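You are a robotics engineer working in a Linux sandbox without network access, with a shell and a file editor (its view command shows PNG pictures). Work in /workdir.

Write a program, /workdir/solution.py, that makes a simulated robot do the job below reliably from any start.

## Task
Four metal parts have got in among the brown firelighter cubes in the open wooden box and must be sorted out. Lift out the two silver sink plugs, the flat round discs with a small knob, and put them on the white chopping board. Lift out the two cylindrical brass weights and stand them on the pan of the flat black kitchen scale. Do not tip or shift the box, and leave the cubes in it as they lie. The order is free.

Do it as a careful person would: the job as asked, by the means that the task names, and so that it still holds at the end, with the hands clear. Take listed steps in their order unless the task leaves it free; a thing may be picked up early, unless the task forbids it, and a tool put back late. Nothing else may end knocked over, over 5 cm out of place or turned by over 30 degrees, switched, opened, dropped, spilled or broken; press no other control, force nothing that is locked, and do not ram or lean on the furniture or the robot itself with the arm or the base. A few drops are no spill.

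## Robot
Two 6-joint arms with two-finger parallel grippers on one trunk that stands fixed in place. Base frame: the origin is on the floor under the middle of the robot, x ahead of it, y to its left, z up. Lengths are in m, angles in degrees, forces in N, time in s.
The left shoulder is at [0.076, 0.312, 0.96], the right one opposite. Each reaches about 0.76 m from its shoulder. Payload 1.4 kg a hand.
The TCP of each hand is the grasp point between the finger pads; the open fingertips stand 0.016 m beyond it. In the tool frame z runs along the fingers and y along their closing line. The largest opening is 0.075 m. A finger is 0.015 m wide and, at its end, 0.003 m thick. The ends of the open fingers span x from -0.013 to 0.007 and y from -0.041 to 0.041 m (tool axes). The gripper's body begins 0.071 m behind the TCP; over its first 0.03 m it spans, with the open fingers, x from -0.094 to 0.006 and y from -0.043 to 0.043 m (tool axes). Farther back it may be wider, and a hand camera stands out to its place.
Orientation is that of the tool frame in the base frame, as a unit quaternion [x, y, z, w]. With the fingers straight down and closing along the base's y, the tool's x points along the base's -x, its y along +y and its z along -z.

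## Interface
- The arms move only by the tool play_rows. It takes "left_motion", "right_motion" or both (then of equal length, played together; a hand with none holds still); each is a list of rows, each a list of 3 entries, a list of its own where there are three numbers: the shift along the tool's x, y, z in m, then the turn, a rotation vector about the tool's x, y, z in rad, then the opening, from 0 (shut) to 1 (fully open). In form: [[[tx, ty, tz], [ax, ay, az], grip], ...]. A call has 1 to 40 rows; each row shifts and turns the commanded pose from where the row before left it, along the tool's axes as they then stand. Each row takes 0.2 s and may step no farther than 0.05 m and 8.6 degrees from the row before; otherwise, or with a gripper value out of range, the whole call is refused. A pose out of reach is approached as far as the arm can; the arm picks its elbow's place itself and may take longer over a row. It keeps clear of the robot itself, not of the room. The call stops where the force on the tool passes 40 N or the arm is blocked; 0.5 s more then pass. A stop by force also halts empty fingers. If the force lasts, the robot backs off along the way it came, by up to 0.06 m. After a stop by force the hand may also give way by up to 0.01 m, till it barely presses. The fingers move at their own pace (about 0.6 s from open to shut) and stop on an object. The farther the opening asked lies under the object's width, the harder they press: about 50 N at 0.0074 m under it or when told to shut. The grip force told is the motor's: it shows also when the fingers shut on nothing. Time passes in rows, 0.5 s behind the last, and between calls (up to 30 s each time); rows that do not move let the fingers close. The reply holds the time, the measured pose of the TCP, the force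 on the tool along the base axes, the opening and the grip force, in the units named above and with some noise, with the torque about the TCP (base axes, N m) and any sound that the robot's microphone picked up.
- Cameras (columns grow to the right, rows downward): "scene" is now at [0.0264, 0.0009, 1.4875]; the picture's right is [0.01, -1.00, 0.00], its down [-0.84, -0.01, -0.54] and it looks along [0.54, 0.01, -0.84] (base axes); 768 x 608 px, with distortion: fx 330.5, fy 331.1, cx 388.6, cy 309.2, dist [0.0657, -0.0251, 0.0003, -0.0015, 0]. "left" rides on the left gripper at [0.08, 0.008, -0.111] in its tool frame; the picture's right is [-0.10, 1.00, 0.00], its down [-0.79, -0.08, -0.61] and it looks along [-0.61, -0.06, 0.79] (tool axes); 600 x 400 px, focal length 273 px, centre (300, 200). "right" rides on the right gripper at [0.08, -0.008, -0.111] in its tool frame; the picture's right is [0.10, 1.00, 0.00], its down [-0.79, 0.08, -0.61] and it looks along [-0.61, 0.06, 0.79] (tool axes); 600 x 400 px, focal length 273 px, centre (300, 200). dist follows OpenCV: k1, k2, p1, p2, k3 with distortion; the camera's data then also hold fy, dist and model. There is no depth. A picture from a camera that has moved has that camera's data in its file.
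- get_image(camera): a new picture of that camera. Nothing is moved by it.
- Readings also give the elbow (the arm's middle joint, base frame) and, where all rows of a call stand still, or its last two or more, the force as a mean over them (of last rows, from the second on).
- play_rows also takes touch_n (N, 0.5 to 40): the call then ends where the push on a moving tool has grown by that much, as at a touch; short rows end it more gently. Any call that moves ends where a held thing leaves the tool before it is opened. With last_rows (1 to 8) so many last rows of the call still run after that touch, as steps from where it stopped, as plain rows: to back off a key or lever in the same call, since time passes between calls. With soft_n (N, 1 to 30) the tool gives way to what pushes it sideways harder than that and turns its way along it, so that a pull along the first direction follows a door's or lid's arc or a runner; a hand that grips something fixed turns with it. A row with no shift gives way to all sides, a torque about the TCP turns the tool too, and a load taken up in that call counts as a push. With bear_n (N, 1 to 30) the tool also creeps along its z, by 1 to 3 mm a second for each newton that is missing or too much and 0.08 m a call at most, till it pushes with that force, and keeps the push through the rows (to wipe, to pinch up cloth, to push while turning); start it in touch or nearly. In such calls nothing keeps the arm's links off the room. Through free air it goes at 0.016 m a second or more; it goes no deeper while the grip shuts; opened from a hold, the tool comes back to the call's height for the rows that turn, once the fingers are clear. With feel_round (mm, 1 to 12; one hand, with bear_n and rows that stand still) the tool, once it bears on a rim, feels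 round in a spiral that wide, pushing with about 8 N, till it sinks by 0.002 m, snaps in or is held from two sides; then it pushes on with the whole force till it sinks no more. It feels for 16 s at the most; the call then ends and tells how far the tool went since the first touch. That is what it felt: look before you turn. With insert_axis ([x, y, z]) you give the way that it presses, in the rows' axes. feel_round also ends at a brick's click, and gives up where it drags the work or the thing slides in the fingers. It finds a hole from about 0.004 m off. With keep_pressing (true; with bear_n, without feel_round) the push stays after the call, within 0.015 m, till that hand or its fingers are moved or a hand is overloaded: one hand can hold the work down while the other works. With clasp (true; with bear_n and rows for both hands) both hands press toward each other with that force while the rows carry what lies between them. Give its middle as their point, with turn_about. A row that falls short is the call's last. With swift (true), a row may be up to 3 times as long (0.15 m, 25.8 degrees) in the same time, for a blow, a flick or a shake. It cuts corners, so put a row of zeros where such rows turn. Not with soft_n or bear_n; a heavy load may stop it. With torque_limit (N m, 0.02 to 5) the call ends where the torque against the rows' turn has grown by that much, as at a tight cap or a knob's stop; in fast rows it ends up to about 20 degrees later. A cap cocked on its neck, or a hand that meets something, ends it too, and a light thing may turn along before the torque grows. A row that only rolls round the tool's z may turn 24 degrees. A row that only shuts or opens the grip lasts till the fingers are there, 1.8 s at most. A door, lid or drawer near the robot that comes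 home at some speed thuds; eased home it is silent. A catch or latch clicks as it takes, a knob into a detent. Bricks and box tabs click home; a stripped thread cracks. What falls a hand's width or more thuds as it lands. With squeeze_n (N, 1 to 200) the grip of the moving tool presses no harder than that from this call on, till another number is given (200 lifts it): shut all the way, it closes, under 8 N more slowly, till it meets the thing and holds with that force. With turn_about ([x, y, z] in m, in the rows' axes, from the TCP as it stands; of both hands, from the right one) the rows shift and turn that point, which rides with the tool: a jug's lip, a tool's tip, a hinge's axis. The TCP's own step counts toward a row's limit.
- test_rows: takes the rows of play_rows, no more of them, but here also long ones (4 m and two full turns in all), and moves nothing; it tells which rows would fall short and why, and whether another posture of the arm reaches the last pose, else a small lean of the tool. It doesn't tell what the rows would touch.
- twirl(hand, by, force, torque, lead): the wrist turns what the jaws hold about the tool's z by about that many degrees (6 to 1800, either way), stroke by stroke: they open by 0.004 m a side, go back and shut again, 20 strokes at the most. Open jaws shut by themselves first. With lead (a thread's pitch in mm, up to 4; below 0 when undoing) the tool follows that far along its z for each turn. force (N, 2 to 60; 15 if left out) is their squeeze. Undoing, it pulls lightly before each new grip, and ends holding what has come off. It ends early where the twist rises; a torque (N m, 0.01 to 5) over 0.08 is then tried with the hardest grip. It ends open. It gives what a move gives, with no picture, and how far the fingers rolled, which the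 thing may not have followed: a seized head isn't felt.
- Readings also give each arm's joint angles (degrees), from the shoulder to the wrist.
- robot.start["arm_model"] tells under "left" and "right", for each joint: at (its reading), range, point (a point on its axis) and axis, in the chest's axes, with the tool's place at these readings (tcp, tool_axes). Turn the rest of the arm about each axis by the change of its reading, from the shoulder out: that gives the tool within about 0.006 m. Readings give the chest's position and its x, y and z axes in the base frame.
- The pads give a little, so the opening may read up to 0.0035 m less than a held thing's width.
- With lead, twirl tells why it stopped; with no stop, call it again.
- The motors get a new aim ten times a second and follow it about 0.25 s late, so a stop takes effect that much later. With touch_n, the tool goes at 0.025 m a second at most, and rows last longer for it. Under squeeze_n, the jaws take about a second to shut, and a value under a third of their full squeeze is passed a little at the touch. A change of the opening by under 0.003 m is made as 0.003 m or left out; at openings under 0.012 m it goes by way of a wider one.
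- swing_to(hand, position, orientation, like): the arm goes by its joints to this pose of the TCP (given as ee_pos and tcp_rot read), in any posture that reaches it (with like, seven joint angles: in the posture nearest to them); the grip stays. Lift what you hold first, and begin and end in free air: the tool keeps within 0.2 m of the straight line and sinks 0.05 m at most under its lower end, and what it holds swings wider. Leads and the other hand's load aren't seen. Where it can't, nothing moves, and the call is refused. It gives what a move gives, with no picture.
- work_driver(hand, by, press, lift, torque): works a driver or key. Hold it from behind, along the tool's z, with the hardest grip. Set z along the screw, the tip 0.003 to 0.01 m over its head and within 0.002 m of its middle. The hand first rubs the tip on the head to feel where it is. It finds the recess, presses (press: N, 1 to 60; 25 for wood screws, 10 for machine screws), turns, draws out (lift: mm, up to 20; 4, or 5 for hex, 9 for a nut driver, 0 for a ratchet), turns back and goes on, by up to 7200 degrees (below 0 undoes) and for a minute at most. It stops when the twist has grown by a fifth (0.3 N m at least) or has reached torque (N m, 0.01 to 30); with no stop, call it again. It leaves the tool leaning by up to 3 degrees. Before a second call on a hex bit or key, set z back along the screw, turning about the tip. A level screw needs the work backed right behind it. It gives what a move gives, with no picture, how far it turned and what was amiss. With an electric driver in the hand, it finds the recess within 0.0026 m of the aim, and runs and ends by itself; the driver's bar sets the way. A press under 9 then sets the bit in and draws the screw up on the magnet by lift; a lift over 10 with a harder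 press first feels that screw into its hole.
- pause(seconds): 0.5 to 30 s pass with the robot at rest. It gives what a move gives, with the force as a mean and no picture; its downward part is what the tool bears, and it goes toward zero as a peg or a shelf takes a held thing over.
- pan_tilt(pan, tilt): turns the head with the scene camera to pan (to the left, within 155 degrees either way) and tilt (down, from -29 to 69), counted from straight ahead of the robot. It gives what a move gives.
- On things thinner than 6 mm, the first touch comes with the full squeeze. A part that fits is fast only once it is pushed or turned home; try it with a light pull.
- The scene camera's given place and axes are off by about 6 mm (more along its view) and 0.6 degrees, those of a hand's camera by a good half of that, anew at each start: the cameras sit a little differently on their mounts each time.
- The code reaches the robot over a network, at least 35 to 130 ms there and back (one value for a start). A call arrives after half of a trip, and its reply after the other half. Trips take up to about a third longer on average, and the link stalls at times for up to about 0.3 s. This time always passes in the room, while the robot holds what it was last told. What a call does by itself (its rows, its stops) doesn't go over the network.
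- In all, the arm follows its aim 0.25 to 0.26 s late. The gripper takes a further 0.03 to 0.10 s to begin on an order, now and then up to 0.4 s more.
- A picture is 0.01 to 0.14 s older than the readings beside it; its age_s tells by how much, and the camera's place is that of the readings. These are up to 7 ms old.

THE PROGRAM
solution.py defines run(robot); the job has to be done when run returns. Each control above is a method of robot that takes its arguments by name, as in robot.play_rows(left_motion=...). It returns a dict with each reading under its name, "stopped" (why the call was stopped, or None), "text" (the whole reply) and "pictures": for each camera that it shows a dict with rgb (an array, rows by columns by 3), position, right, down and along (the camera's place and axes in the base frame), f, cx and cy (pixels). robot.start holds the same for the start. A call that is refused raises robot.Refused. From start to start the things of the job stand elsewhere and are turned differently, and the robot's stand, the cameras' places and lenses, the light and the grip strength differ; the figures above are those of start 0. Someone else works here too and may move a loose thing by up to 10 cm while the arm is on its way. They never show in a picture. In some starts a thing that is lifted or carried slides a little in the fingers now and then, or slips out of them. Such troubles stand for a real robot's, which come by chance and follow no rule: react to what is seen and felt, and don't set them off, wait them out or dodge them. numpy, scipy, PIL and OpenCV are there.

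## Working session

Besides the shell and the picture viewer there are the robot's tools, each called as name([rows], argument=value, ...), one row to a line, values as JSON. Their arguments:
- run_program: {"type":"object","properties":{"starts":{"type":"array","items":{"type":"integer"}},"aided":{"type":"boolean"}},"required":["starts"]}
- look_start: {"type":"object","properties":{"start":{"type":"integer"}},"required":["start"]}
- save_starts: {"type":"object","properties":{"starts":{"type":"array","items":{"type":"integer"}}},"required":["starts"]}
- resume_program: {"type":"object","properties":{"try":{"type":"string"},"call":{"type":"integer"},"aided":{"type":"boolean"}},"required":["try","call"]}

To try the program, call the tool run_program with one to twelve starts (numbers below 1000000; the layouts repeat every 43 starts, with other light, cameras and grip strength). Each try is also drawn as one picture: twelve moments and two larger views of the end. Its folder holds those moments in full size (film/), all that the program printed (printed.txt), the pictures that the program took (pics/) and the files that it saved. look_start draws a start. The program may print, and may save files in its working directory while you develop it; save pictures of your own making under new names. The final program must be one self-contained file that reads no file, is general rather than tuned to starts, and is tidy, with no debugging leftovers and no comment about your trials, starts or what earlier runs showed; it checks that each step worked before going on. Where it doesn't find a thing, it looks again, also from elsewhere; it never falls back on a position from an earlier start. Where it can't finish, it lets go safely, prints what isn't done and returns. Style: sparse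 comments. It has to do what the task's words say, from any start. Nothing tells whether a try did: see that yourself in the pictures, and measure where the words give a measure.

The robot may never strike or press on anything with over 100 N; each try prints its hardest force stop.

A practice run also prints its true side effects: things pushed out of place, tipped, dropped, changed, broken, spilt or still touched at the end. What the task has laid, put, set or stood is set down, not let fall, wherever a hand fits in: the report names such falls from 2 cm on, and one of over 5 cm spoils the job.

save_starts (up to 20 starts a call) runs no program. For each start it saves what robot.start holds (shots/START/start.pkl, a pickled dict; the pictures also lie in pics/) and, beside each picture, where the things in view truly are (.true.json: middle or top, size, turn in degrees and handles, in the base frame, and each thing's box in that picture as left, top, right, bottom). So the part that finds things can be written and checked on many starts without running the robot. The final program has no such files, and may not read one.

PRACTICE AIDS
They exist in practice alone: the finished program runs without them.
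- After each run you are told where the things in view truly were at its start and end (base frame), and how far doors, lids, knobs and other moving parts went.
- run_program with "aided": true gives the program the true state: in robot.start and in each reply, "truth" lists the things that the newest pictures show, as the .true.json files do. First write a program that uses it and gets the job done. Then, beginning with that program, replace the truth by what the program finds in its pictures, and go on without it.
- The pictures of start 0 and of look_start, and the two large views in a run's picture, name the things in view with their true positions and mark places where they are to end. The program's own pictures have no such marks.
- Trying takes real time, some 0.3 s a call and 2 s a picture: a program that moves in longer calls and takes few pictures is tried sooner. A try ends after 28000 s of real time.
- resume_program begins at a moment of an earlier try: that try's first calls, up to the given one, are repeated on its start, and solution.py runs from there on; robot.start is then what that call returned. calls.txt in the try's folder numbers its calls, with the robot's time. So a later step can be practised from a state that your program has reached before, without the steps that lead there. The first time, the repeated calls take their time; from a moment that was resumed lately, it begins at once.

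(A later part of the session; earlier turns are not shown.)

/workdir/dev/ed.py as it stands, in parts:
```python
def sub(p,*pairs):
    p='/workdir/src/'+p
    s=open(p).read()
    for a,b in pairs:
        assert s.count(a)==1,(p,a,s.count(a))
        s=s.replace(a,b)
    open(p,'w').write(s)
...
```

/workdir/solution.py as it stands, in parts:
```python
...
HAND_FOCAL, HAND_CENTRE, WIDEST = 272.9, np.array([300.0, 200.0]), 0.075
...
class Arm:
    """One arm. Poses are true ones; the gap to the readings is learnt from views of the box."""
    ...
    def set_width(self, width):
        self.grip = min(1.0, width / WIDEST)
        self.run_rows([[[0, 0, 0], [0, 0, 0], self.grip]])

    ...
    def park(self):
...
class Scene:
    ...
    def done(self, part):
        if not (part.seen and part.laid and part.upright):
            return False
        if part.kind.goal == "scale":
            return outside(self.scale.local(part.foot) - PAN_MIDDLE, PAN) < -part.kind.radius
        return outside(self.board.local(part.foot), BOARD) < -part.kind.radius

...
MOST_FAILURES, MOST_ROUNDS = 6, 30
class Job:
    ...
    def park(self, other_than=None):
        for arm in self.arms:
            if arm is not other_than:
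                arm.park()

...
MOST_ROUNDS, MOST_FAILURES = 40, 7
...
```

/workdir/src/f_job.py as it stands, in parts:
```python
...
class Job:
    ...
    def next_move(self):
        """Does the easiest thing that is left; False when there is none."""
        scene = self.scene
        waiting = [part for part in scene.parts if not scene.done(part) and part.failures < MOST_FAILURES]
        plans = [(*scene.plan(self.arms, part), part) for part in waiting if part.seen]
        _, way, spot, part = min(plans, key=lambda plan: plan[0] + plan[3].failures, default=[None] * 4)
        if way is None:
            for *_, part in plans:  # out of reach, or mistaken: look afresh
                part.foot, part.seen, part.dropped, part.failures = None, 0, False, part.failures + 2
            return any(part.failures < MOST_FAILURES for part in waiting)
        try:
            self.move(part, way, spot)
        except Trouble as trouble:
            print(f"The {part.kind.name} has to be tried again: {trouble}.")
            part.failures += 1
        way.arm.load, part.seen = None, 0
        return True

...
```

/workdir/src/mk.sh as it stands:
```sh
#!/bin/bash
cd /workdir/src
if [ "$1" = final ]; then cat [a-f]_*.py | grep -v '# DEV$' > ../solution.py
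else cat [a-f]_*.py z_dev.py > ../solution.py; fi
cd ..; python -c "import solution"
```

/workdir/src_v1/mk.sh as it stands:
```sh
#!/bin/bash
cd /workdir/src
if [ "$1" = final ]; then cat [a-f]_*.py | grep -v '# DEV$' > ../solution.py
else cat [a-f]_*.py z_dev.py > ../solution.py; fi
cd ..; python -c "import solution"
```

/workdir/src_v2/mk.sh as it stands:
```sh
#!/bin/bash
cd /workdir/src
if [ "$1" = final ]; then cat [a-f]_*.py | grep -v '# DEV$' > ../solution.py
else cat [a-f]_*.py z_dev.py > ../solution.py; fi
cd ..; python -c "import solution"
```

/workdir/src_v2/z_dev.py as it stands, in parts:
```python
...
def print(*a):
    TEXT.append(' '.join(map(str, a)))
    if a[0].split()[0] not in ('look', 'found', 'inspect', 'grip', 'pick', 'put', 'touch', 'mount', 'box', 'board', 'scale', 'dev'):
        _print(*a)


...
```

```bash
cd /workdir; cat src/b_see.py src/c_parts.py src/z_dev.py
```

```text
# ---------------------------------------------------------------- pictures

def sample(image, pixels):
    shape = pixels.shape[:-1]
    n = int(np.prod(shape))
    table = np.zeros((n // 1024 * 1024 + 1024, 2), np.float32)
    table[:n] = pixels.reshape(-1, 2).clip(-9, 9999)
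    values = cv2.remap(image, table.reshape(-1, 1024, 2), None, cv2.INTER_LINEAR)
    return values.reshape((-1,) + image.shape[2:])[:n].reshape(shape + image.shape[2:])


def blur(image, sigma):
    return cv2.GaussianBlur(image, (0, 0), sigma)


class View:
    """An undistorted picture and its camera's pose."""

    def __init__(self, picture):
        self.rgb = picture["rgb"].astype(np.float32)
        self.eye = np.array(picture["position"], float)
        u, _, vt = np.linalg.svd(np.array([picture[k] for k in ("right", "down", "along")], float).T)
        self.axes = u @ vt
        self.f, self.centre = picture["f"], np.array([picture["cx"], picture["cy"]], float)
        if "dist" in picture:
            ideal = np.array([[self.f, 0, self.centre[0]], [0, self.f, self.centre[1]], [0, 0, 1]])
            real = ideal.copy()
            real[1, 1] = picture.get("fy", self.f)
            maps = cv2.initUndistortRectifyMap(real, np.array(picture["dist"], float), None, ideal,
                                               self.rgb.shape[1::-1], cv2.CV_32FC1)
            self.rgb = cv2.remap(self.rgb, *maps, cv2.INTER_CUBIC).clip(0, 255)
        self.free = np.zeros(self.rgb.shape[:2], np.float32)
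        self.free[2:-2, 2:-2] = 1
        r, g, b = cv2.split(blur(self.rgb, 0.8))
        brown = np.clip(((r - b) / (r + 20) - 0.2) / 0.3, 0, 1) * np.clip((r - g) / (0.08 * r + 3), 0, 1)
        vivid = 0.8 * float(np.percentile(np.r_[(r - b)[brown > 0.9], 40], 90))
        self.wood = brown * np.clip((r - b) / vivid, 0, 1)
        self.light = np.log(blur(self.rgb, 0.6).mean(2) + 10)
        deep = blur(np.log((r + 8) / (b + 8)), 2)
        self.depth_of_colour = deep - np.median(np.r_[deep[brown > 0.9], 1]).astype(np.float32)
        self.tensors, self.fitted = {}, False

    def pixels(self, points):
        v = (points - self.eye) @ self.axes
        return self.centre + self.f * v[..., :2] / np.maximum(v[..., 2:], 1e-3)

    def normals(self, points, along):
        u = self.pixels(points)
        t = unit(self.pixels(points + 1e-4 * along) - u)
        return u, np.stack([-t[..., 1], t[..., 0]], -1)


# ---------------------------------------------------------------- box, board and scale

def search(feature, score, period):
    """Best Frame for a score made of a feature's means over rectangles, seen from above."""
    middle, yaws = np.array([0.6, 0.0]), np.arange(0, period, 4) * DEG
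    for step, reach, slack in ((0.005, 0.9, 0.65), (0.0015, 0.27, 0.015)):
        g = np.arange(-round(reach / step), round(reach / step) + 1) * step
        plane = grid(g, g).reshape(len(g), len(g), 2)
        above = feature(middle + plane)
        allowed = (np.linalg.norm(plane, axis=2) < slack)
        best = (-np.inf, None)
        for yaw in yaws:
            turn = cv2.getRotationMatrix2D((len(g) // 2, len(g) // 2), -yaw / DEG, 1)
            turned = cv2.warpAffine(above, turn, above.shape[:2])

            def mean(x, y, hx, hy):
                size = (2 * int(hy / step) + 1, 2 * int(hx / step) + 1)
                return np.roll(cv2.blur(turned, size), (-round(x / step), -round(y / step)), (0, 1))

            xy = middle + plane @ rz(yaw)[:2, :2].T
            values = np.where(allowed & (np.abs(xy[..., 0] - 0.6) < 0.35), score(mean), -np.inf)
            k = np.unravel_index(values.argmax(), values.shape)
            if values[k] > best[0]:
                best = (values[k], Frame(xy[k], yaw, values[k]))
        if best[1] is None:
            break
        middle, yaws = best[1].origin[:2], best[1].yaw + np.arange(-3, 3.1, 0.75) * DEG
    return best


def at_height(view, image, xy, z):
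    return sample(image, view.pixels(np.dstack([xy, np.full(xy.shape[:2], z)])))


def side_steps(mean, half, band):
    """How much a feature rises into a rectangle across each of its sides."""
    hx, hy = half
    return np.array([mean(s * (hx - band), 0, band, hy) - mean(s * (hx + band), 0, band, hy) for s in (-1, 1)]
                    + [mean(0, s * (hy - band), hx, band) - mean(0, s * (hy + band), hx, band) for s in (-1, 1)])


def find_box(view, camera_spread):
    """The box, and the turn and shift of the camera that its known shape asks for."""
    def feature(xy):
        return np.minimum(at_height(view, view.wood, xy, RIM), at_height(view, view.wood, xy, COUNTER))

    value, box = search(feature, lambda mean: mean(0, 0, *BOX) + side_steps(mean, BOX, 0.01).mean(0), 180)
    if value < 0.6:
        return None, None
    pivot = box.origin + RIM * UP
    A = np.eye(6)
    A[3:, :3] = np.cross(np.eye(3), pivot - view.eye).T
    box_spread = np.diag(np.array([1e-4, 1e-4, 5 * DEG, 0.03, 0.03, 1e-4]) ** 2)
    spread = A @ camera_spread @ A.T + box_spread
    x, _, share, _ = fit_box(view, box, pivot, spread, (6, 4, 3, 3))
    print("box", round(float(value), 2), round(share, 2))  # DEV
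    if share < 0.74:
        return None, None
    y = np.linalg.solve(spread, x)
    moved = box_spread @ y
    return Frame(pivot - moved[3:], box.yaw - moved[2], share), camera_spread @ A.T @ y


def find_board(view):
    white = np.log(blur(view.rgb, 0.7).min(2) + 25)

    def score(mean):
        steps = np.clip(side_steps(mean, BOARD, 0.008), -1, 1.5)
        return steps.mean(0) + steps.min(0) + mean(0, 0, *BOARD) - np.log(255)

    value, board = search(lambda xy: at_height(view, white, xy, BOARD_TOP), score, 180)
    print("board", round(float(value), 2))  # DEV
    return board if value > 0.7 else None


def find_scale(view):
    pale = np.log(blur(view.rgb, 0.6)[..., 1:].min(2) + 20)

    def score(mean):
        pan = mean(*PAN_MIDDLE[:2], 0.04, 0.06)
        around = [mean(0, -0.062, 0.032, 0.007), mean(0, -0.106, 0.032, 0.004),
                  mean(0.039, -0.0855, 0.005, 0.013), mean(-0.039, -0.0855, 0.005, 0.013)]
        display = mean(0, -0.0855, 0.031, 0.013) - np.maximum(np.max(around, 0), pan)
        beside = np.maximum(mean(0, 0.077, 0.03, 0.005), mean(0, 0.103, 0.03, 0.005))
        logo = mean(0, 0.09, 0.022, 0.004) - np.maximum(beside, pan)
        return np.minimum(display, 2 * logo) + 0.5 * (display + logo)

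    value, scale = search(lambda xy: at_height(view, pale, xy, SCALE_TOP), score, 360)
    print("scale", round(float(value), 2))  # DEV
    return scale if value > 1.3 else None


FOOT, SKYLINE, LIP, CORNER = range(4)


def box_edges(box, eye):
    """Points on the box's visible rounded edges, with directions, wood sides and kinds."""
    eye, half, radius = box.local(eye), np.array([0.0746, 0.15]), 0.0028
    rows = []

    def add(a, za, b, zb, inward, kind):
        a, b = np.r_[a, za], np.r_[b, zb]
        n = round(np.linalg.norm(b - a) / 0.005)
        side = unit(np.cross(b - a, a - eye))
        side *= np.sign(side @ inward)
        points = a + (b - a) * np.linspace(0.08, 0.92, n)[:, None] - radius * side
        rows.append(np.hstack([points, np.tile(np.r_[unit(b - a), side, kind], (n, 1))]))

    corners = np.array([[1, 1], [-1, 1], [-1, -1], [1, -1]])
    faces = (corners + np.roll(corners, -1, 0)) / 2
    beyond = faces @ eye[:2] - np.abs(faces) @ BOX
    outer, inner = half - radius, half - 0.0074 + radius
    low, high = COUNTER + radius - 0.0004, RIM - radius + 0.0003
    for i, face in enumerate(faces):
        a, b = corners[i], corners[(i + 1) % 4]
        if beyond[i] > 0:
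            add(a * outer, low, b * outer, low, np.r_[-face, 1], FOOT)
        else:
            add(a * outer, high, b * outer, high, np.r_[-face, -1], SKYLINE)
        if beyond[i] > -WALL:
            add(a * inner, high, b * inner, high, np.r_[face, -1], LIP)
        if (beyond[i] > 0) != (beyond[i - 1] > 0):
            add(a * outer, COUNTER, a * outer, RIM, np.r_[-a, 0], CORNER)
    e = np.vstack(rows)
    return box.world(e[:, :3]), e[:, 3:6] @ box.axes.T, e[:, 6:9] @ box.axes.T, e[:, 9]


def edges_in_view(view, box):
    points, along, inward, kinds = box_edges(box, view.eye)
    u, n = view.normals(points, along)
    n *= np.sign(((view.pixels(points + 1e-4 * inward) - u) * n).sum(1))[:, None]
    ahead = (points - view.eye) @ view.axes[:, 2] > 0.03
    return points[ahead], u[ahead], n[ahead], kinds[ahead]


def measure_edges(view, u, n, kinds, reach):
    """Offset along each normal to the likeliest box edge, and the trust in it."""
    s = np.arange(-reach - 4, reach + 4.01, 0.5)
    t = np.stack([-n[:, 1], n[:, 0]], 1)
    pixels = u[:, None, None] + s[:, None, None] * n[:, None, None] + np.array([[-2], [0], [2]]) * t[:, None, None]
    wood, colour, light, free = (sample(im, pixels).mean(2) for im in (view.wood, view.rgb, view.light, view.free))
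    k = np.arange(8, len(s) - 8)

    def band(profile, first, last):
        return np.mean([profile[:, k + m] for m in range(first, last + 1)], 0)

    slope = np.linalg.norm(colour[:, 2:] - colour[:, :-2], axis=2)
    sharp = np.sqrt(slope[:, k - 1] / (np.linalg.norm(colour[:, k], axis=2) + 40))
    into_wood = np.clip(band(wood, 3, 8) - band(wood, -8, -3), 0, 1)
    onto_lip = np.clip(2 * (band(light, 2, 4) - band(light, -4, -2)), 0, 1) * band(wood, 2, 5)
    value = np.where((kinds == LIP)[:, None], onto_lip, into_wood) * sharp
    value *= (band(free, -7, 7) > 0.99) * np.exp(-0.5 * (s[k] / reach) ** 2)
    window = k[value.argmax(1)][:, None] + np.arange(-4, 5)
    peak = np.take_along_axis(slope, window - 1, 1)
    peak = np.clip(peak - 0.5 * peak.max(1, keepdims=True), 0, None) + 1e-9
    top = value.max(1)
    return (s[window] * peak).sum(1) / peak.sum(1), np.clip(top / 0.15, 0, 1) * (top > 0.03)


def likely_turns(view, box, count):
    """Turns of the camera that lay the box's outline on the wood in the picture."""
    _, u, n, kinds = edges_in_view(view, box)
    u, n = u[kinds != LIP], n[kinds != LIP]
    rays = np.c_[(u - view.centre) / view.f, np.ones(len(u))]
    angles = np.arange(-8, 8.1, 0.8)
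    turns = grid(angles, angles, np.arange(-6, 7, 3)) * DEG
    v = np.einsum("kji,nj->kni", Rotation.from_rotvec(turns).as_matrix(), rays)
    u = view.centre + view.f * v[..., :2] / v[..., 2:]
    wood = blur(view.wood, 2)
    free = sample(view.free, u + 5 * n) * sample(view.free, u - 5 * n)
    value = ((sample(wood, u + 5 * n) - sample(wood, u - 5 * n) - 0.1) * free).sum(1)
    for _ in range(count):
        best = turns[value.argmax()]
        value[np.linalg.norm(turns - best, axis=1) < 2.9 * DEG] = -np.inf
        yield view.axes @ best


def fit_box(view, box, pivot, spread, reaches, start=np.zeros(6)):
    """Turn about the pivot and shift that fit the camera to the box; the view is left as it was.

    Also gives the fit's information matrix, and the share and number of edge points that agree.
    """
    eye, axes, prior, x = view.eye, view.axes, np.linalg.inv(spread), start

    def place():
        view.axes, view.eye = rot(x[:3]) @ axes, pivot + rot(x[:3]) @ (eye - pivot) + x[3:]

    for reach in reaches:
        place()
        points, u, n, kinds = edges_in_view(view, box)
        offset, trust = measure_edges(view, u, n, kinds, reach)
        target, seen = u + offset[:, None] * n, sample(view.free, u) > 0.99
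        for _ in range(5):
            place()
            u = view.pixels(points)
            miss = ((target - u) * n).sum(1)
            depth = np.maximum((points - view.eye) @ view.axes[:, 2:], 0.02)
            g = np.c_[view.f * n, -((u - view.centre) * n).sum(1)] / depth @ view.axes.T
            J = -np.c_[np.cross(points - pivot - x[3:], g), g]
            weight = trust * np.where(kinds == FOOT, 0.4, 1) / (1 + (miss / (0.2 * reach)) ** 2) ** 2 / 4
            information = J.T @ (weight[:, None] * J)
            x = x + np.linalg.solve(information + prior, J.T @ (weight * miss) - prior @ x)
    view.eye, view.axes = eye, axes
    agreeing = ((np.abs(miss) < 1.3) & (trust > 0.1)).sum()
    return x, information, agreeing / max(1, seen.sum()), agreeing


# ---------------------------------------------------------------- fingers and parts

FINGER_OUTLINE = np.array([[7.5, 41.2, 11], [7.5, 42, 1], [7.5, 44.3, -9], [7.5, 50, -25.5], [7.5, 59, -45.7],
                           [0.5, 37.5, 13], [-5.5, 37.5, 10], [-11, 37.5, 5.8], [-26, 37.5, -15]]) / 1000
FINGER_HULL = np.array([[7, -3, 20], [7, 8, 20], [-12, -3, 20], [-12, 8, 20],
                        [8, 36, -60], [8, -3, -60], [-80, -4, -60], [-80, 36, -60]]) / 1000
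HAND_FOCAL, HAND_CENTRE, WIDEST = 272.9, np.array([300.0, 200.0]), 0.075


def hand_pixels(hand, points):
    eye, axes = camera_mount(hand)
    v = (points - eye) @ axes
    return HAND_CENTRE + HAND_FOCAL * v[..., :2] / np.maximum(v[..., 2:], 1e-3)


def free_of_fingers(hand, width):
    free = np.zeros((400, 600), np.float32)
    free[2:275, 2:-2] = 1
    for s in (-1, 1):
        u = hand_pixels(hand, (FINGER_HULL + [0, width / 2, 0]) * [1, s, 1])
        cv2.fillConvexPoly(free, cv2.convexHull(u.round().astype(np.int32)), 0)
    return free


def fit_mount(hand, views):
    """How far the camera sits from its given place, from the outline of the open fingers."""
    slopes = []
    for view in views:
        grey = np.sqrt(blur(view.rgb.mean(2), 0.8) + 5)
        slopes.append(np.dstack([cv2.Sobel(grey, -1, 1, 0), cv2.Sobel(grey, -1, 0, 1)]) / 8)
    pieces = []
    for s in (-1, 1):
        for i in (0, 1, 2, 3, 5, 6, 7):
            a, b = FINGER_OUTLINE[i:i + 2] * [1, s, 1]
            t = hand_pixels(hand, b) - hand_pixels(hand, a)
            n = max(3, int(np.linalg.norm(t) / 3))
            outward = unit(np.array([t[1], -t[0]])) * np.sign(t[1]) * s * (1 if i < 4 else -1)
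            rises = [slope @ outward.astype(np.float32) for slope in slopes]
            response = np.mean([np.tanh(np.maximum(r, -0.4 * r) / 0.8) for r in rises], 0)
            pieces.append((a + (b - a) * ((np.arange(n) + 0.5) / n)[:, None], response))
    shift = np.zeros(3)
    for span, n in (((0.009, 0.009, 0.024), 19), ((0.001, 0.001, 0.003), 9)):
        shifts = shift + grid(*[np.linspace(-a, a, n) for a in span]) @ camera_mount(hand)[1].T
        value = sum(sample(r, hand_pixels(hand, p - shifts[:, None])).sum(1) for p, r in pieces)
        shift = shifts[value.argmax()]
    print("mount", hand, (shift * 1000).round(1), round(value.max() / sum(len(p) for p, _ in pieces), 2))  # DEV
    return shift


def in_sight(box, eye, points, margin=0.0):
    """Whether the box's walls leave the points open to the eye."""
    eye, points = box.local(eye), box.local(points)
    rise = np.maximum(eye[..., 2:] - points[..., 2:], 1e-6)
    at_rim = points + (eye - points) * np.clip((RIM - points[..., 2:]) / rise, 0, 1)
    inside = outside(points, BOX) < 0
    clear = np.all([outside(points + (at_rim - points) * t, BOX) > margin for t in (0.33, 0.67, 1)], 0)
    return np.where(inside, outside(at_rim, BOX - WALL) < -margin, clear)


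def axes_along(axis, toward):
    """Right-handed axes whose z is the axis and whose x leans the given way."""
    x = unit(toward - axis * (toward * axis).sum(-1, keepdims=True))
    return np.stack([x, np.cross(axis, x), np.broadcast_to(axis, x.shape)], -1)


def depth_of(kind, axis):
    """How far a part reaches below the middle of its foot."""
    sin = np.sqrt(np.maximum(1 - axis[..., 2] ** 2, 0))
    return np.max([r * sin - z * axis[..., 2] for r, *ends in kind.profile for z in ends], 0)


@lru_cache
def outline_of(kind):
    """A part's edge points and their directions, x toward the eye, and which show from each elevation."""
    rows = []
    for i, (radius, low, high) in enumerate(kind.profile):
        count = 0 if i == 1 else 10 + int(420 * radius)
        for a in (np.arange(count) + 0.5) * 2 * np.pi / max(count, 1):
            for z, s in ((low, -1), (high, 1)):
                faint = s * (np.cos(a) > 0 and high - low < 0.01)
                rows.append([radius * np.cos(a), radius * np.sin(a), z, -np.sin(a), np.cos(a), 0, faint])
        for z in np.arange(low + 0.002, high - 0.001, 0.004):
            rows += [[0, s * radius, z, 0, 0, 1, 0] for s in (-1, 1)]
    if kind is PLUG:  # the hole in its underside
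        turns = np.arange(18, 360, 36) * DEG
        rows += [[0.0045 * c, 0.0045 * s, 0.003, -s, c, 0, 0] for c, s in zip(np.cos(turns), np.sin(turns))]
    rows, rays = np.array(rows), ry(np.arange(90, -91, -5) * DEG)[:, :, 0]
    points = rows[:, None, :3] + rays[:, None, None] * np.arange(0.001, 0.08, 0.0005)[:, None]
    r, z = np.hypot(points[..., 0], points[..., 1]), points[..., 2]
    hidden = np.any([(r < radius - 2e-4) & (z > low + 2e-4) & (z < high - 2e-4) for radius, low, high in kind.profile], (0, 3))
    shows = ~hidden & (rows[:, 6] * rays[:, 2:] <= 0)
    return rows[:, :3], rows[:, 3:6], shows / shows.sum(1, keepdims=True)


def edge_tensor(view, sigma):
    if sigma not in view.tensors:
        colour = np.log(blur(view.rgb, 0.6) + 14)
        gx, gy = (cv2.Sobel(colour, -1, *d) / 8 for d in ((1, 0), (0, 1)))
        view.tensors[sigma] = blur(np.dstack([(gx * gx).sum(2), (gx * gy).sum(2), (gy * gy).sum(2)]), sigma)
    return view.tensors[sigma]


def evidence(view, box, kind, feet, axis, sigma):
    """Summed agreement of the picture with a part in each pose, and the weight of what shows."""
    offsets, directions, shows = outline_of(kind)
    ray = unit(view.eye - feet)
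    axes = np.swapaxes(axes_along(axis, ray), 1, 2)
    points, directions = feet[:, None] + offsets @ axes, directions @ axes
    u, n = view.normals(points, directions)
    xx, xy, yy = np.moveaxis(sample(edge_tensor(view, sigma), u), -1, 0)
    across = np.maximum(xx * n[..., 0] ** 2 + 2 * xy * n[..., 0] * n[..., 1] + yy * n[..., 1] ** 2, 0)
    across, along = np.sqrt(across), np.sqrt(np.maximum(xx + yy - across, 0))
    elevation = np.arcsin((ray * axis).sum(1).clip(-1, 1))
    weight = shows[np.round(elevation / (5 * DEG)).astype(int) + 18] * sample(view.free, u)
    weight *= in_sight(box, view.eye, points, 0.002) * np.sqrt(1.001 - (directions @ ray[..., None])[..., 0] ** 2)
    weight *= np.minimum(1, 0.2 / np.linalg.norm(view.eye - feet, axis=1))[:, None]
    votes = weight * (across - along) / (across + along + 0.03)
    one_sided = np.abs((votes * (n @ [1, 1j]) ** 2).sum(1))
    total, weight = votes.sum(1) - 0.7 * one_sided, weight.sum(1)
    if kind is not PLUG:  # brass is of a deeper colour than the box, the cubes of a paler one
        body = feet + axis * kind.shoulder / 2
        paler = np.clip(0.1 - sample(view.depth_of_colour, view.pixels(body)), 0, 0.4)
        total -= 0.25 * weight * paler * (outside(box.local(body), BOX) < 0)
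    return total, weight


def match(views, box, kind, feet, axis=UP, sigma=0.7):
    values = []
    for rows in np.array_split(np.c_[feet, np.broadcast_to(axis, feet.shape)], len(feet) // 500 + 1):
        total, weight = sum((np.array(evidence(view, box, kind, rows[:, :3], rows[:, 3:], sigma)) for view in views),
                            np.zeros((2, len(rows))))
        values.append(total / (weight + 0.2 + 0.08 * len(views)))
    return np.concatenate(values)


def find_upright(views, box, kind, feet):
    value = match(views, box, kind, feet)
    g = np.arange(-4, 5) * 0.0005
    feet = feet[value.argmax()] + grid(g, g, [0])
    value = match(views, box, kind, feet)
    return value.max(), feet[value.argmax()], UP


def find_fallen(views, box, kind, places):
    """The best pose of a part that lies anyhow above one of the places."""
    rng, n, rests = np.random.default_rng(0), 6000 + 8 * len(places), np.array(kind.rests) * DEG
    tilts = np.where(rng.random(n) < 0.6, rng.choice(rests[1:], n), np.arccos(rng.uniform(-1, 1, n)))
    axis = (rz(rng.uniform(0, 2 * np.pi, n)) @ ry(tilts))[:, :, 2]
    poses = np.c_[places[rng.integers(len(places), size=n)], rng.exponential(0.003, n), axis]
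    for keep, sigma, spread in ((1000, 2.5, 1), (500, 2.5, 1), (250, 1.6, 0.7), (120, 1.6, 0.5),
                                (60, 0.7, 0.4), (30, 0.7, 0.3), (15, 0.7, 0.15), (1, 0.7, 0)):
        poses[:, 3], poses[:, 4:] = poses[:, 3].clip(0, 0.03), unit(poses[:, 4:])
        lift, axis = poses[:, 3], poses[:, 4:]
        feet = poses[:, :3] - axis * [1, 1, 0] * kind.height / 2 + (lift + depth_of(kind, axis))[:, None] * UP
        odd = np.abs(np.arccos(axis[:, 2:]) - rests).min(1) / (20 * DEG) + lift / 0.015
        value = match(views, box, kind, feet, axis, sigma) - 0.04 * np.minimum(odd, 1)
        best = np.argsort(-value)[:keep]
        noise = rng.normal(0, spread, (6 * keep, 7)) * [0.003, 0.003, 0, 0.003, 0.15, 0.15, 0.15]
        poses = np.vstack([poses[best], np.tile(poses[best], (6, 1)) + noise])
    return value[best[0]], feet[best[0]], axis[best[0]]


def changed_places(before, after):
    """Places on the counter where two pictures of a resting camera differ most."""
    change = np.abs(np.log(blur(after.rgb, 1) + 20) - np.log(blur(before.rgb, 1) + 20)).max(2)
    _, _, _, middles = cv2.connectedComponentsWithStats((blur(np.minimum(change, 0.6), 2.5) > 0.38).astype(np.uint8))
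    rays = np.c_[(middles[1:] - after.centre) / after.f, np.ones(len(middles) - 1)] @ after.axes.T
    return after.eye + rays * (COUNTER + 0.02 - after.eye[2]) / np.minimum(rays[:, 2:], -0.01)




LOG, STEPS, TEXT, REPLIES = [], [], [], []
_print = print


def print(*a):
    TEXT.append(' '.join(map(str, a)))
    if a[0].split()[0] not in ('look', 'found', 'inspect', 'grip', 'pick', 'put', 'touch', 'mount', 'box', 'board', 'scale', 'dev'):
        _print(*a)


def slim(v):
    return dict(rgb=v.rgb.astype(np.uint8), eye=v.eye, axes=v.axes, f=v.f, centre=v.centre)


_run = run


def run(robot):
    import pickle, traceback
    try:
        _run(robot)
    except Exception:
        print('dev', traceback.format_exc()); _print(traceback.format_exc().splitlines()[-1][:150])
    out = [dict(l, box=l['box'] and (l['box'].origin, l['box'].yaw)) for l in LOG]
    pickle.dump(dict(looks=out, steps=STEPS), open('log.pkl', 'wb'))
    pickle.dump(REPLIES, open('replies.pkl', 'wb'))
    open('log.txt', 'w').write('\n'.join(TEXT) + '\n')
```

```bash
cd /workdir; ls runs | tail -30; cat dev/lg.sh; echo; d=$(ls -d runs/033*61* ); echo $d; ls $d; wc -l $d/calls.txt; cat $d/printed.txt | head -30; grep -n "slip\|left\b.*tool\|leaves" $d/calls.txt | head
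```

```text
028_start20
029_start25
029_start49
029_start53
029_start54
029_start57
029_start58
029_start59
029_start60
032_start20
033_start54
033_start61
033_start63
033_start64
033_start66
033_start67
033_start69
033_start70
034_start71
034_start72
034_start73
034_start74
034_start75
034_start76
034_start77
034_start78
035_start0
035_start13
035_start16
035_start20
#!/bin/bash
grep -v '^look\|^mount\|^box\|^board\|^scale' /workdir/runs/$1/log.txt | cut -c1-${2:-130}

runs/033_start61
calls.txt
film
film.png
log.pkl
log.txt
pics
printed.txt
replies.pkl
solution.py
357 runs/033_start61/calls.txt
The plug has to be tried again: the right arm stopped: stopped in row 5 (right hand): the held thing left the tool; the commanded pose is now the measured one.
Not done: a plug is not on the board.
```

```bash
cd /workdir; bash dev/lg.sh 033_start61 | head -50; grep -n -i "stopp\|left the" runs/033_start61/calls.txt | cut -c1-200 | head; sed -n 1,5p runs/033_start61/calls.txt | cut -c1-200
```

```text
dev park left [-2. -0. -5.] [-0.5  1.3 -0.2]
dev park right [ 0.  1. -4.] [0.5 0.9 0.7]
dev changes []
dev park left [3. 1. 3.] [ 0.2 -0.3 -0.6]
found plug 6 0.16 [ 20.5 -96.5 917. ]
found fallen 0.16 [ 20.7 -97.1 917.1] [0.01 0.02 1.  ]
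found plug 6 0.15 [-20.5  98.  917. ]
found fallen 0.15 [-20.5  98.2 915.7] [-0.01 -0.04  1.  ]
found large weight 6 0.22 [ -0.  -29.5 917. ]
found small weight 6 0.19 [  0.   29.5 917. ]
found plug 1 0.28 [ 18.5 -98.  917. ]
pick plug right (0.018, 0.02, 0) 32 9.9 11 [-2.  -1.5  0. ]
grip [ 0.5 -0.3  0.5] 0.0192 [ 0.4 -0.9  0.8]
put right 32 39.7 10 [ 0.599 -0.231  0.919]
The plug has to be tried again: the right arm stopped: stopped in row 5 (right hand): the held thing left the tool; the commanded 
dev park right [ 2. -2.  0.] [0.2 0.2 0.1]
dev changes [[17.0, -184.0], [11.0, -103.0]]
found plug 3 0.06 [  28.1 -111.9  917. ]
found fallen 0.15 [  -6.6 -105.1  943.3] [ 0.45 -0.47 -0.76]
found plug 3 0.1 [ -19.8 -184.4  910. ]
found fallen 0.18 [  36.1 -168.8  935.3] [ 0.14 -0.6  -0.79]
found plug 3 0.05 [  25.8 -234.1  919. ]
found fallen 0.11 [  29.  -173.7  935.9] [ 0.2  -0.6  -0.77]
dev park right [ 1. -0.  0.] [0.1 0.2 0.8]
dev park left [4. 1. 4.] [ 0.7 -0.5 -0.8]
found plug 6 0.06 [ 28.5 -68.  917. ]
found fallen 0.1 [-52.  -19.1 944.2] [ 0.07 -0.57 -0.82]
found large weight 1 0.25 [ -0. -29. 917.]
pick large weight right (0.044, 0.0196, 4) 56 10.5 11 [0.  0.5 0. ]
grip [ 0.1 -0.6  0.1] 0.0196 [ 0.1 -0.4  0.1]
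put right 58 12.8 10 [ 0.694 -0.023  0.928]
touch [ 3.5  1.2 -0. ] 5.3
dev park right [ 5. -1. -0.] [-0.2 -0.2  0.2]
dev changes [[171.0, -45.0], [-8.0, -27.0]]
found large weight 1 0.22 [148.9 -43.  928. ]
found plug 1 0.11 [-20.  97. 917.]
found plug 3 0.14 [-19.5  96.5 917. ]
pick plug right (0.018, 0.02, 0) 38 6.4 11 [ 1.  -1.5  0. ]
grip [-0.2  0.3  1.8] 0.0204 [0.6 0.3 1.9]
put right 38 37.5 10 [ 0.605 -0.286  0.919]
touch [1.4 0.1 3.1] 9.8
dev park right [ 4. -2.  2.] [-0.2 -0.2  0.1]
dev changes [[45.0, -300.0], [-9.0, 89.0]]
found plug 1 0.21 [  58.1 -310.1  919. ]
dev park right [ 4. -1.  3.] [-0.3 -0.4  1.2]
found small weight 1 0.21 [  2.  27. 917.]
pick small weight left (0.037, 0.0154, 4) 54 12.1 11 [ 2.  -2.5  0. ]
grip [-1.   0.7 -1.8] 0.0148 [-0.8  1.2 -1.7]
put left 58 6.5 10 [0.694 0.051 0.928]
touch [ 3.8 -1.9  0.2] 12.8
1 1.6 s play_rows
2 4.1 s play_rows
3 5.7 s play_rows
4 8.2 s play_rows
5 9.4 s pan_tilt
```

View /workdir/runs/033_start61/film.png

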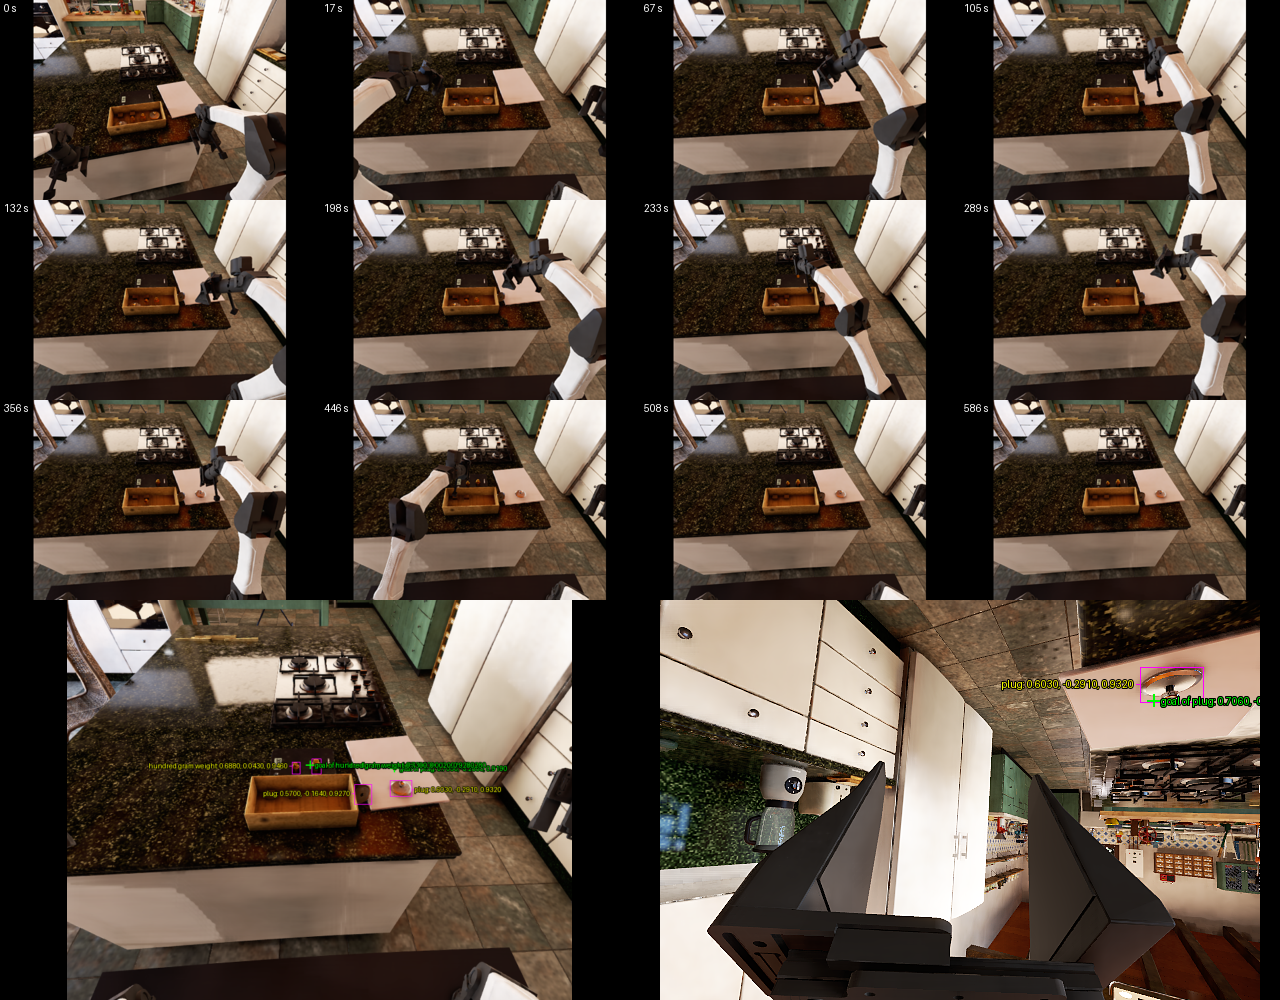

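```bash
cd /workdir; cat dev/ed.py; python - <<'E'
import sys; sys.path.insert(0,'dev')
from ed import *
sub('f_job.py',("""look afresh
                part.foot,""","""look afresh
                self.clues.insert(0, part.middle)
                part.foot,"""))
E
src/mk.sh; grep -n "look afresh" -A3 solution.py
```

```text
def sub(p,*pairs):
    p='/workdir/src/'+p
    s=open(p).read()
    for a,b in pairs:
        assert s.count(a)==1,(p,a,s.count(a))
        s=s.replace(a,b)
    open(p,'w').write(s)
def between(p,a,b,new):
    p='/workdir/src/'+p
    s=open(p).read(); i=s.index(a); j=s.index(b,i) if b else len(s)
    open(p,'w').write(s[:i]+new+s[j:])
1371:            for *_, part in plans:  # out of reach, or mistaken: look afresh
1372-                self.clues.insert(0, part.middle)
1373-                part.foot, part.seen, part.dropped, part.failures = None, 0, False, part.failures + 2
1374-            return any(part.failures < MOST_FAILURES for part in waiting)
```

run_program(starts=[61,73])

```text
start 61: the program ran to its end; ended at 481 s after 332 calls; force stops 0; side effects: none; picture: runs/036_start61/film.png
truly, at the start (base frame, m): plug middle [0.52, 0.118, 0.93], turned 90.0 degrees; chopping board top [0.706, -0.286, 0.919], turned -81.0 degrees; plug middle [0.56, -0.078, 0.93], turned 90.0 degrees; two hundred gram weight middle [0.54, -0.01, 0.94], turned 90.0 degrees; kitchen scale pan top [0.73, 0.002, 0.928], turned 180.0 degrees; hundred gram weight middle [0.54, 0.05, 0.935], turned 90.0 degrees; firelighter cube middle [0.585, 0.12, 0.926], turned 90.0 degrees; kindling box middle [0.54, 0.02, 0.945], turned -180.0 degrees; firelighter cube middle [0.585, 0.05, 0.926], turned 90.0 degrees; island chest top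 drawer middle [0.66, -0.166, 0.785], slid to 0.0 (shut 0.0, open 0.44); chopping board middle [0.706, -0.286, 0.914], turned -84.0 degrees; kitchen scale tare button middle [0.675, 0.106, 0.929], slid to -0.0 (shut 0.0, open 0.002); island chest second drawer middle [0.66, -0.166, 0.655], slid to 0.0 (shut 0.0, open 0.44)
truly, at the end (base frame, m): plug middle [0.608, -0.345, 0.932], turned 70.0 degrees; chopping board top [0.706, -0.286, 0.919], turned -81.0 degrees; plug middle [0.593, -0.233, 0.932], turned 79.0 degrees; two hundred gram weight middle [0.689, -0.025, 0.951], turned 91.0 degrees; kitchen scale pan top [0.73, 0.002, 0.928], turned 180.0 degrees; hundred gram weight middle [0.688, 0.045, 0.946], turned 72.0 degrees
truly, parts that move: island chest top drawer slides from 0 (shut) to 440 (open) mm: 0 at the start, 0 to 0 on the way, 0 at the end; kitchen scale tare button slides from 0 (shut) to 2 (open) mm: -0 at the start, -0 to -0 on the way, -0 at the end; island chest second drawer slides from 0 (shut) to 440 (open) mm: 0 at the start, 0 to 0 on the way, 0 at the end
The plug has to be tried again: it is not in the fingers.

start 73: the program ran to its end; ended at 580 s after 409 calls; force stops 0; side effects: none; picture: runs/036_start73/film.png
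truly, at the start (base frame, m): plug middle [0.47, 0.239, 0.93], turned 90.0 degrees; chopping board top [0.632, -0.251, 0.919], turned 27.0 degrees; plug middle [0.51, 0.043, 0.93], turned 90.0 degrees; two hundred gram weight middle [0.49, 0.111, 0.94], turned 90.0 degrees; kitchen scale pan top [0.68, 0.123, 0.928], turned -180.0 degrees; hundred gram weight middle [0.49, 0.171, 0.935], turned 90.0 degrees; firelighter cube middle [0.535, 0.241, 0.926], turned 90.0 degrees; kindling box middle [0.49, 0.141, 0.945], turned -180.0 degrees; firelighter cube middle [0.535, 0.171, 0.926], turned 90.0 degrees; kitchen scale tare button middle [0.625, 0.227, 0.929], slid to -0.0 (shut 0.0, open 0.002); kitchen scale middle [0.68, 0.141, 0.919], turned -180.0 degrees
truly, at the end (base frame, m): plug middle [0.534, -0.176, 0.932], turned 32.0 degrees; chopping board top [0.632, -0.251, 0.919], turned 27.0 degrees; plug middle [0.628, -0.358, 0.932], turned 97.0 degrees; two hundred gram weight middle [0.651, 0.151, 0.951], turned 83.0 degrees; kitchen scale pan top [0.68, 0.123, 0.928], turned -180.0 degrees; hundred gram weight middle [0.649, 0.092, 0.946], turned 54.0 degrees; firelighter cube middle [0.535, 0.241, 0.926], turned 90.0 degrees; kindling box middle [0.49, 0.141, 0.945], turned -180.0 degrees; firelighter cube middle [0.445, 0.111, 0.926], turned 90.0 degrees; firelighter cube middle [0.535, 0.171, 0.926], turned 90.0 degrees; kitchen scale tare button middle [0.625, 0.227, 0.929], slid to -0.0 (shut 0.0, open 0.002); chopping board middle [0.632, -0.251, 0.914], turned 24.0 degrees
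truly, parts that move: kitchen scale tare button slides from 0 (shut) to 2 (open) mm: -0 at the start, -0 to -0 on the way, -0 at the end; island chest top drawer slides from 0 (shut) to 440 (open) mm: 0 at the start, 0 to 0 on the way, 0 at the end
The small weight has to be tried again: it is not in the fingers.
```

```bash
cd /workdir; ls runs | tail -4; bash dev/lg.sh 036_start61 | grep -v "^dev park" | head -50; echo ------; bash dev/lg.sh 036_start73 | grep -v "^dev park" | head -60
```

```text
035_start16
035_start20
036_start61
036_start73
dev changes []
found plug 6 0.16 [ 19.5 -96.5 917. ]
found fallen 0.15 [ 19.8 -97.1 916.6] [0.02 0.03 1.  ]
found plug 6 0.15 [-19.5  97.5 917. ]
found fallen 0.15 [-19.5 100.  915.1] [ 0.02 -0.02  1.  ]
found large weight 6 0.24 [  0. -29. 917.]
found small weight 6 0.19 [5.00e-01 2.90e+01 9.17e+02]
found plug 1 0.3 [ 18.5 -98.  917. ]
pick plug right (0.018, 0) 32 9.9 11 [-1.  -1.5  0. ]
grip [ 0.5 -0.2  0.4] 0.0 [ 0.6 -0.5  0.5]
The plug has to be tried again: it is not in the fingers.
dev changes [[16.0, -106.0], [-12.0, -70.0]]
found plug 1 0.18 [ -3.6 -86.7 917. ]
found plug 1 0.26 [ -8.1 -86.2 917. ]
pick plug right (0.018, 0) 28 10.4 11 [-4.5  0.5  0. ]
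grip [ 0.1 -0.   1. ] 0.0196 [ 1.  -0.1  1.5]
put right 28 41.2 11 [ 0.599 -0.231  0.919  0.     0.     1.   ]
touch [ 0.2 -0.5 13.3] 19.2
dev changes [[36.0, -246.0], [-7.0, -86.0]]
found plug 1 0.22 [  51. -256.  919.]
found plug 1 0.09 [-23. 103. 917.]
found plug 3 0.1 [-20.  96. 917.]
pick plug right (0.018, 0) 38 6.1 11 [-0.5 -1.5  0. ]
grip [1.  1.2 1.1] 0.0204 [1.5 1.6 1. ]
put right 38 37.5 11 [ 0.611 -0.341  0.919  0.     0.     1.   ]
touch [ 3.  -0.5  5.6] 11.4
dev changes [[50.0, -351.0], [-9.0, 89.0]]
found plug 1 0.19 [  63.8 -366.3  919. ]
found large weight 1 0.27 [  0. -29. 917.]
pick large weight right (0.044, 0) 56 10.5 11 [ 0. -0.  0.]
grip [0.7 0.4 0.5] 0.0196 [ 1.  -0.   0.4]
put right 58 12.8 10 [ 0.694 -0.023  0.928  0.     0.     1.   ]
touch [ 2.7  1.3 -0.4] 6.1
dev changes [[172.0, -45.0], [-8.0, -27.0]]
found large weight 1 0.2 [146.5 -44.5 928. ]
found small weight 1 0.23 [  1.  30. 917.]
pick small weight left (0.037, 0) 54 11.6 11 [0.5 1.  0. ]
grip [-0.7  1.1 -1.8] 0.0148 [-0.7  1.  -1.8]
put left 58 6.5 10 [0.694 0.051 0.928 0.    0.    1.   ]
touch [ 1.2 -2.2 -1.8] 15.4
dev changes [[167.0, 26.0], [-10.0, 31.0]]
found small weight 1 0.13 [148.   24.5 928. ]
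------
dev changes []
found plug 6 0.25 [ 19. -97. 917.]
found plug 6 0.18 [-20.5  96.  917. ]
found fallen 0.18 [-19.9  96.3 916. ] [ 0.03 -0.02  1.  ]
found large weight 6 0.27 [  0.  -29.5 917. ]
found small weight 6 0.21 [5.00e-01 2.95e+01 9.17e+02]
found small weight 1 0.23 [ -0.  30. 917.]
pick small weight left (0.0145, 0) 40 12.1 11 [-0.5  0.5  0. ]
grip [-0.   0.2 -1.1] 0.0 [ 0.1  0.3 -1.2]
The small weight has to be tried again: it is not in the fingers.
dev changes [[-8.0, 25.0]]
found small weight 1 0.05 [ 16.5  46.  917. ]
found small weight 3 0.04 [-10.4  51.  917. ]
found small weight 6 0.19 [-42.5  28.  917. ]
found large weight 1 0.23 [  1.5 -29.5 917. ]
pick large weight left (0.016, 0) 40 12.1 11 [ 1.5 -0.   0. ]
grip [-0.7 -0.2  0.1] 0.03 [-0.7 -0.2  0.2]
put left 40 22.6 10 [0.644 0.164 0.928 0.    0.    1.   ]
touch [ 2.5 -0.8  1.9] 9.9
dev changes [[174.0, 14.0], [-10.0, -33.0]]
found large weight 1 0.28 [161.2  10.  928. ]
found plug 1 0.24 [ 18.5 -96.5 917. ]
pick plug right (0.018, 0) 40 11.8 11 [-0.5  0.5  0. ]
grip [0.1 0.6 0.2] 0.0192 [-0.4 -0.7  0. ]
put right 40 36.5 11 [ 0.616 -0.353  0.919  0.     0.     1.   ]
touch [ 2.3 -0.5 -1.8] 10.8
dev changes [[121.0, -486.0], [10.0, -110.0]]
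found plug 1 0.17 [ 140.1 -501.   919. ]
found plug 1 0.2 [-20.5  99.  917. ]
pick plug left (0.018, 0) 28 8.9 11 [0. 3. 0.]
grip [-0.5 -0.1 -0.2] 0.0194 [-0.1 -0.7 -0.1]
put left 52 23.1 11 [ 0.528 -0.162  0.919  0.     0.     1.   ]
touch [ 0.6 -0.6  1.7] 10.7
dev changes [[27.0, -313.0], [-16.0, 92.0], [-19.0, 65.0]]
found plug 1 0.21 [  37.2 -320.   919. ]
found small weight 1 0.18 [-43.5  30.  917. ]
pick small weight left (0.0145, 0) 8 10.3 11 [-1.  2.  0.]
grip [-0.  -0.4 -0.5] 0.0235 [-0.3 -0.5 -0.5]
put left 12 22.9 11 [0.486 0.122 0.917 0.    0.    1.   ]
touch [-0.2 -0.2  0.4] 8.8
dev changes [[-11.0, -32.0]]
found small weight 1 0.21 [  0. -29. 917.]
found small weight 1 0.17 [  2.5 -31.5 917. ]
pick small weight left (0.0145, 0) 42 14.1 11 [ 2.5 -2.5  0. ]
grip [ 0.  -0.6 -0.3] 0.0235 [ 0.1  0.2 -1. ]
put left 44 11.6 10 [0.644 0.104 0.928 0.    0.    1.   ]
touch [1.3 0.1 0.5] 5.5
dev changes [[169.0, -47.0], [-11.0, -32.0]]
found small weight 1 0.23 [158.  -49.5 928. ]
```

```bash
cd /workdir; python - <<'E'
import pickle
for r in ('033_start61','034_start73'):
    R=pickle.load(open(f'runs/{r}/replies.pkl','rb'))
    for n,h,t in R:
        if 'left the tool' in t:
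            print(r,n,h,[l for l in t.splitlines() if 'clock' in l])
E
sed -n 60,85p runs/033_start61/calls.txt | tr '\n' ';'; cat dev/mk5.sh; cat dev/exp5.py
```

```text
033_start61 25 right ['clock: 104.6']
034_start73 173 left ['clock: 339.3']
60 115.8 s get_image;61 116.9 s play_rows;62 116.9 s get_image;63 118.4 s play_rows;64 118.5 s get_image;65 120.5 s play_rows;66 123.4 s play_rows;67 123.5 s get_image;68 124.8 s play_rows;69 124.8 s get_image;70 126.7 s play_rows;71 126.8 s get_image;72 129.5 s play_rows;73 131.8 s play_rows;74 131.8 s get_image;75 133.8 s play_rows;76 133.9 s get_image;77 136.2 s play_rows;78 136.2 s get_image;79 141.6 s play_rows;80 142.4 s play_rows;81 147.1 s play_rows;82 147.1 s get_image;83 149.5 s play_rows;84 149.7 s get_image;85 151.9 s play_rows;cd /workdir; src/mk.sh; cat dev/exp5.py >> solution.py; python -c "import solution"


# ---- development only: the hand lets each part fall once, to practise the recovery
_pick, _rows, _run5, TRUTH = Job.pick, Arm.run_rows, _run, [None]
DROP = dict(rng=None, done=[], at=None)


def slim(v):
    return dict(rgb=cv2.imencode('.jpg', v.rgb.astype(np.uint8), [1, 97])[1], eye=v.eye, axes=v.axes, f=v.f, centre=v.centre, truth=TRUTH[0])


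def pick5(self, part, planned):
    way = _pick(self, part, planned)
    if DROP['rng'] is None:
        DROP['rng'] = np.random.default_rng(int(abs(self.scene.box.origin[1]) * 1e6))
    DROP['at'] = None
    if not any(p is part for p in DROP['done']):
        DROP['done'].append(part)
        DROP['at'] = int(DROP['rng'].choice([6, 7, 8, 9, 10] + [len(way.poses)] * 7))
    return way


def rows5(self, rows):
    if DROP['at'] is not None and self.holding:
        DROP['at'] -= 1
        if DROP['at'] < 0:
            DROP['at'] = None
            _rows(self, rows[:1 + int(DROP['rng'].integers(len(rows)))])
            width, self.load = self.width, None
            self.set_width(width + 0.012)
            self.robot.pause(seconds=1)
            self.set_width(0)
            self.command = self.q
            print('dev drop at', self.pose[0].round(3))
            raise Trouble('TEST DROP')
    _rows(self, rows)


class Spy:
    def __init__(self, robot):
        self.robot = robot

    def __getattr__(self, name):
        return getattr(self.robot, name)

    def get_image(self, camera):
        reply = self.robot.get_image(camera=camera)
        TRUTH[0] = [t for t in reply.get('truth') or [] if 'centre' in t and any(k in t['name'] for k in ('plug', 'weight', 'kindling'))]
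        if camera == 'scene':
            print('dev truth', [(t['name'][:4], t['centre'], t['tilt']) for t in TRUTH[0] if t['tilt'] > 3])
        return reply


def _run(robot):
    _run5(Spy(robot))


Job.pick, Arm.run_rows = pick5, rows5
MOST_ROUNDS, MOST_FAILURES = 40, 7
_print = lambda *a: None
```

```bash
cd /workdir; sed -n 50,59p runs/033_start61/calls.txt | tr '\n' ';'; echo; awk '$2>330 && $2<352' runs/034_start73/calls.txt | tr '\n' ';'
cat > dev/exp6.py <<'E'


# ---- development only: begin after a slip; only the fallen part is handled
_find_things, _next_move = Job.find_things, Job.next_move


def find6(self):
    _find_things(self)
    scene = self.scene
    part = scene.parts[SEED_PART]
    part.dropped = True
    self.clues = [np.array(SEED_CLUE)]
    self.target = part


def next6(self):
    scene = self.scene
    print('dev parts', [(p.kind.name, round(p.seen, 2), None if p.foot is None else (p.foot.round(3).tolist(), p.axis.round(2).tolist())) for p in scene.parts])
    fallen = [p for p in scene.parts if p.seen and not p.upright]
    if fallen:
        self.target = fallen[0]
    if scene.done(self.target):
        return False
    for p in scene.parts:
        if p is not self.target:
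            p.failures = MOST_FAILURES
    return _next_move(self)


Job.find_things, Job.next_move = find6, next6
_unfold = Arm.unfold


def unfold6(self):
    self.set_width(WIDEST)
    self.park()


Arm.unfold = unfold6
E
cat > dev/mk6.sh <<'E'
cd /workdir; src/mk.sh; cat dev/exp6.py >> solution.py; echo "SEED_PART, SEED_CLUE = $1, [$2, $3, 0.93]" >> solution.py; python -c "import solution"
E
sh dev/mk6.sh 0 0.575 -0.155
```

```text
50 97.7 s play_rows;51 98.6 s play_rows;52 99.8 s play_rows;53 101.0 s play_rows;54 101.8 s play_rows;55 104.6 s play_rows;56 110.0 s play_rows;57 110.0 s get_image;58 112.1 s play_rows;59 115.8 s play_rows;
248 330.7 s play_rows;249 331.7 s play_rows;250 332.6 s play_rows;251 333.6 s play_rows;252 334.5 s play_rows;253 335.5 s play_rows;254 336.4 s play_rows;255 337.2 s play_rows;256 339.3 s play_rows;257 342.3 s play_rows;258 342.4 s get_image;259 344.7 s play_rows;260 346.9 s play_rows;261 346.9 s get_image;262 350.6 s play_rows;263 350.7 s get_image;
```

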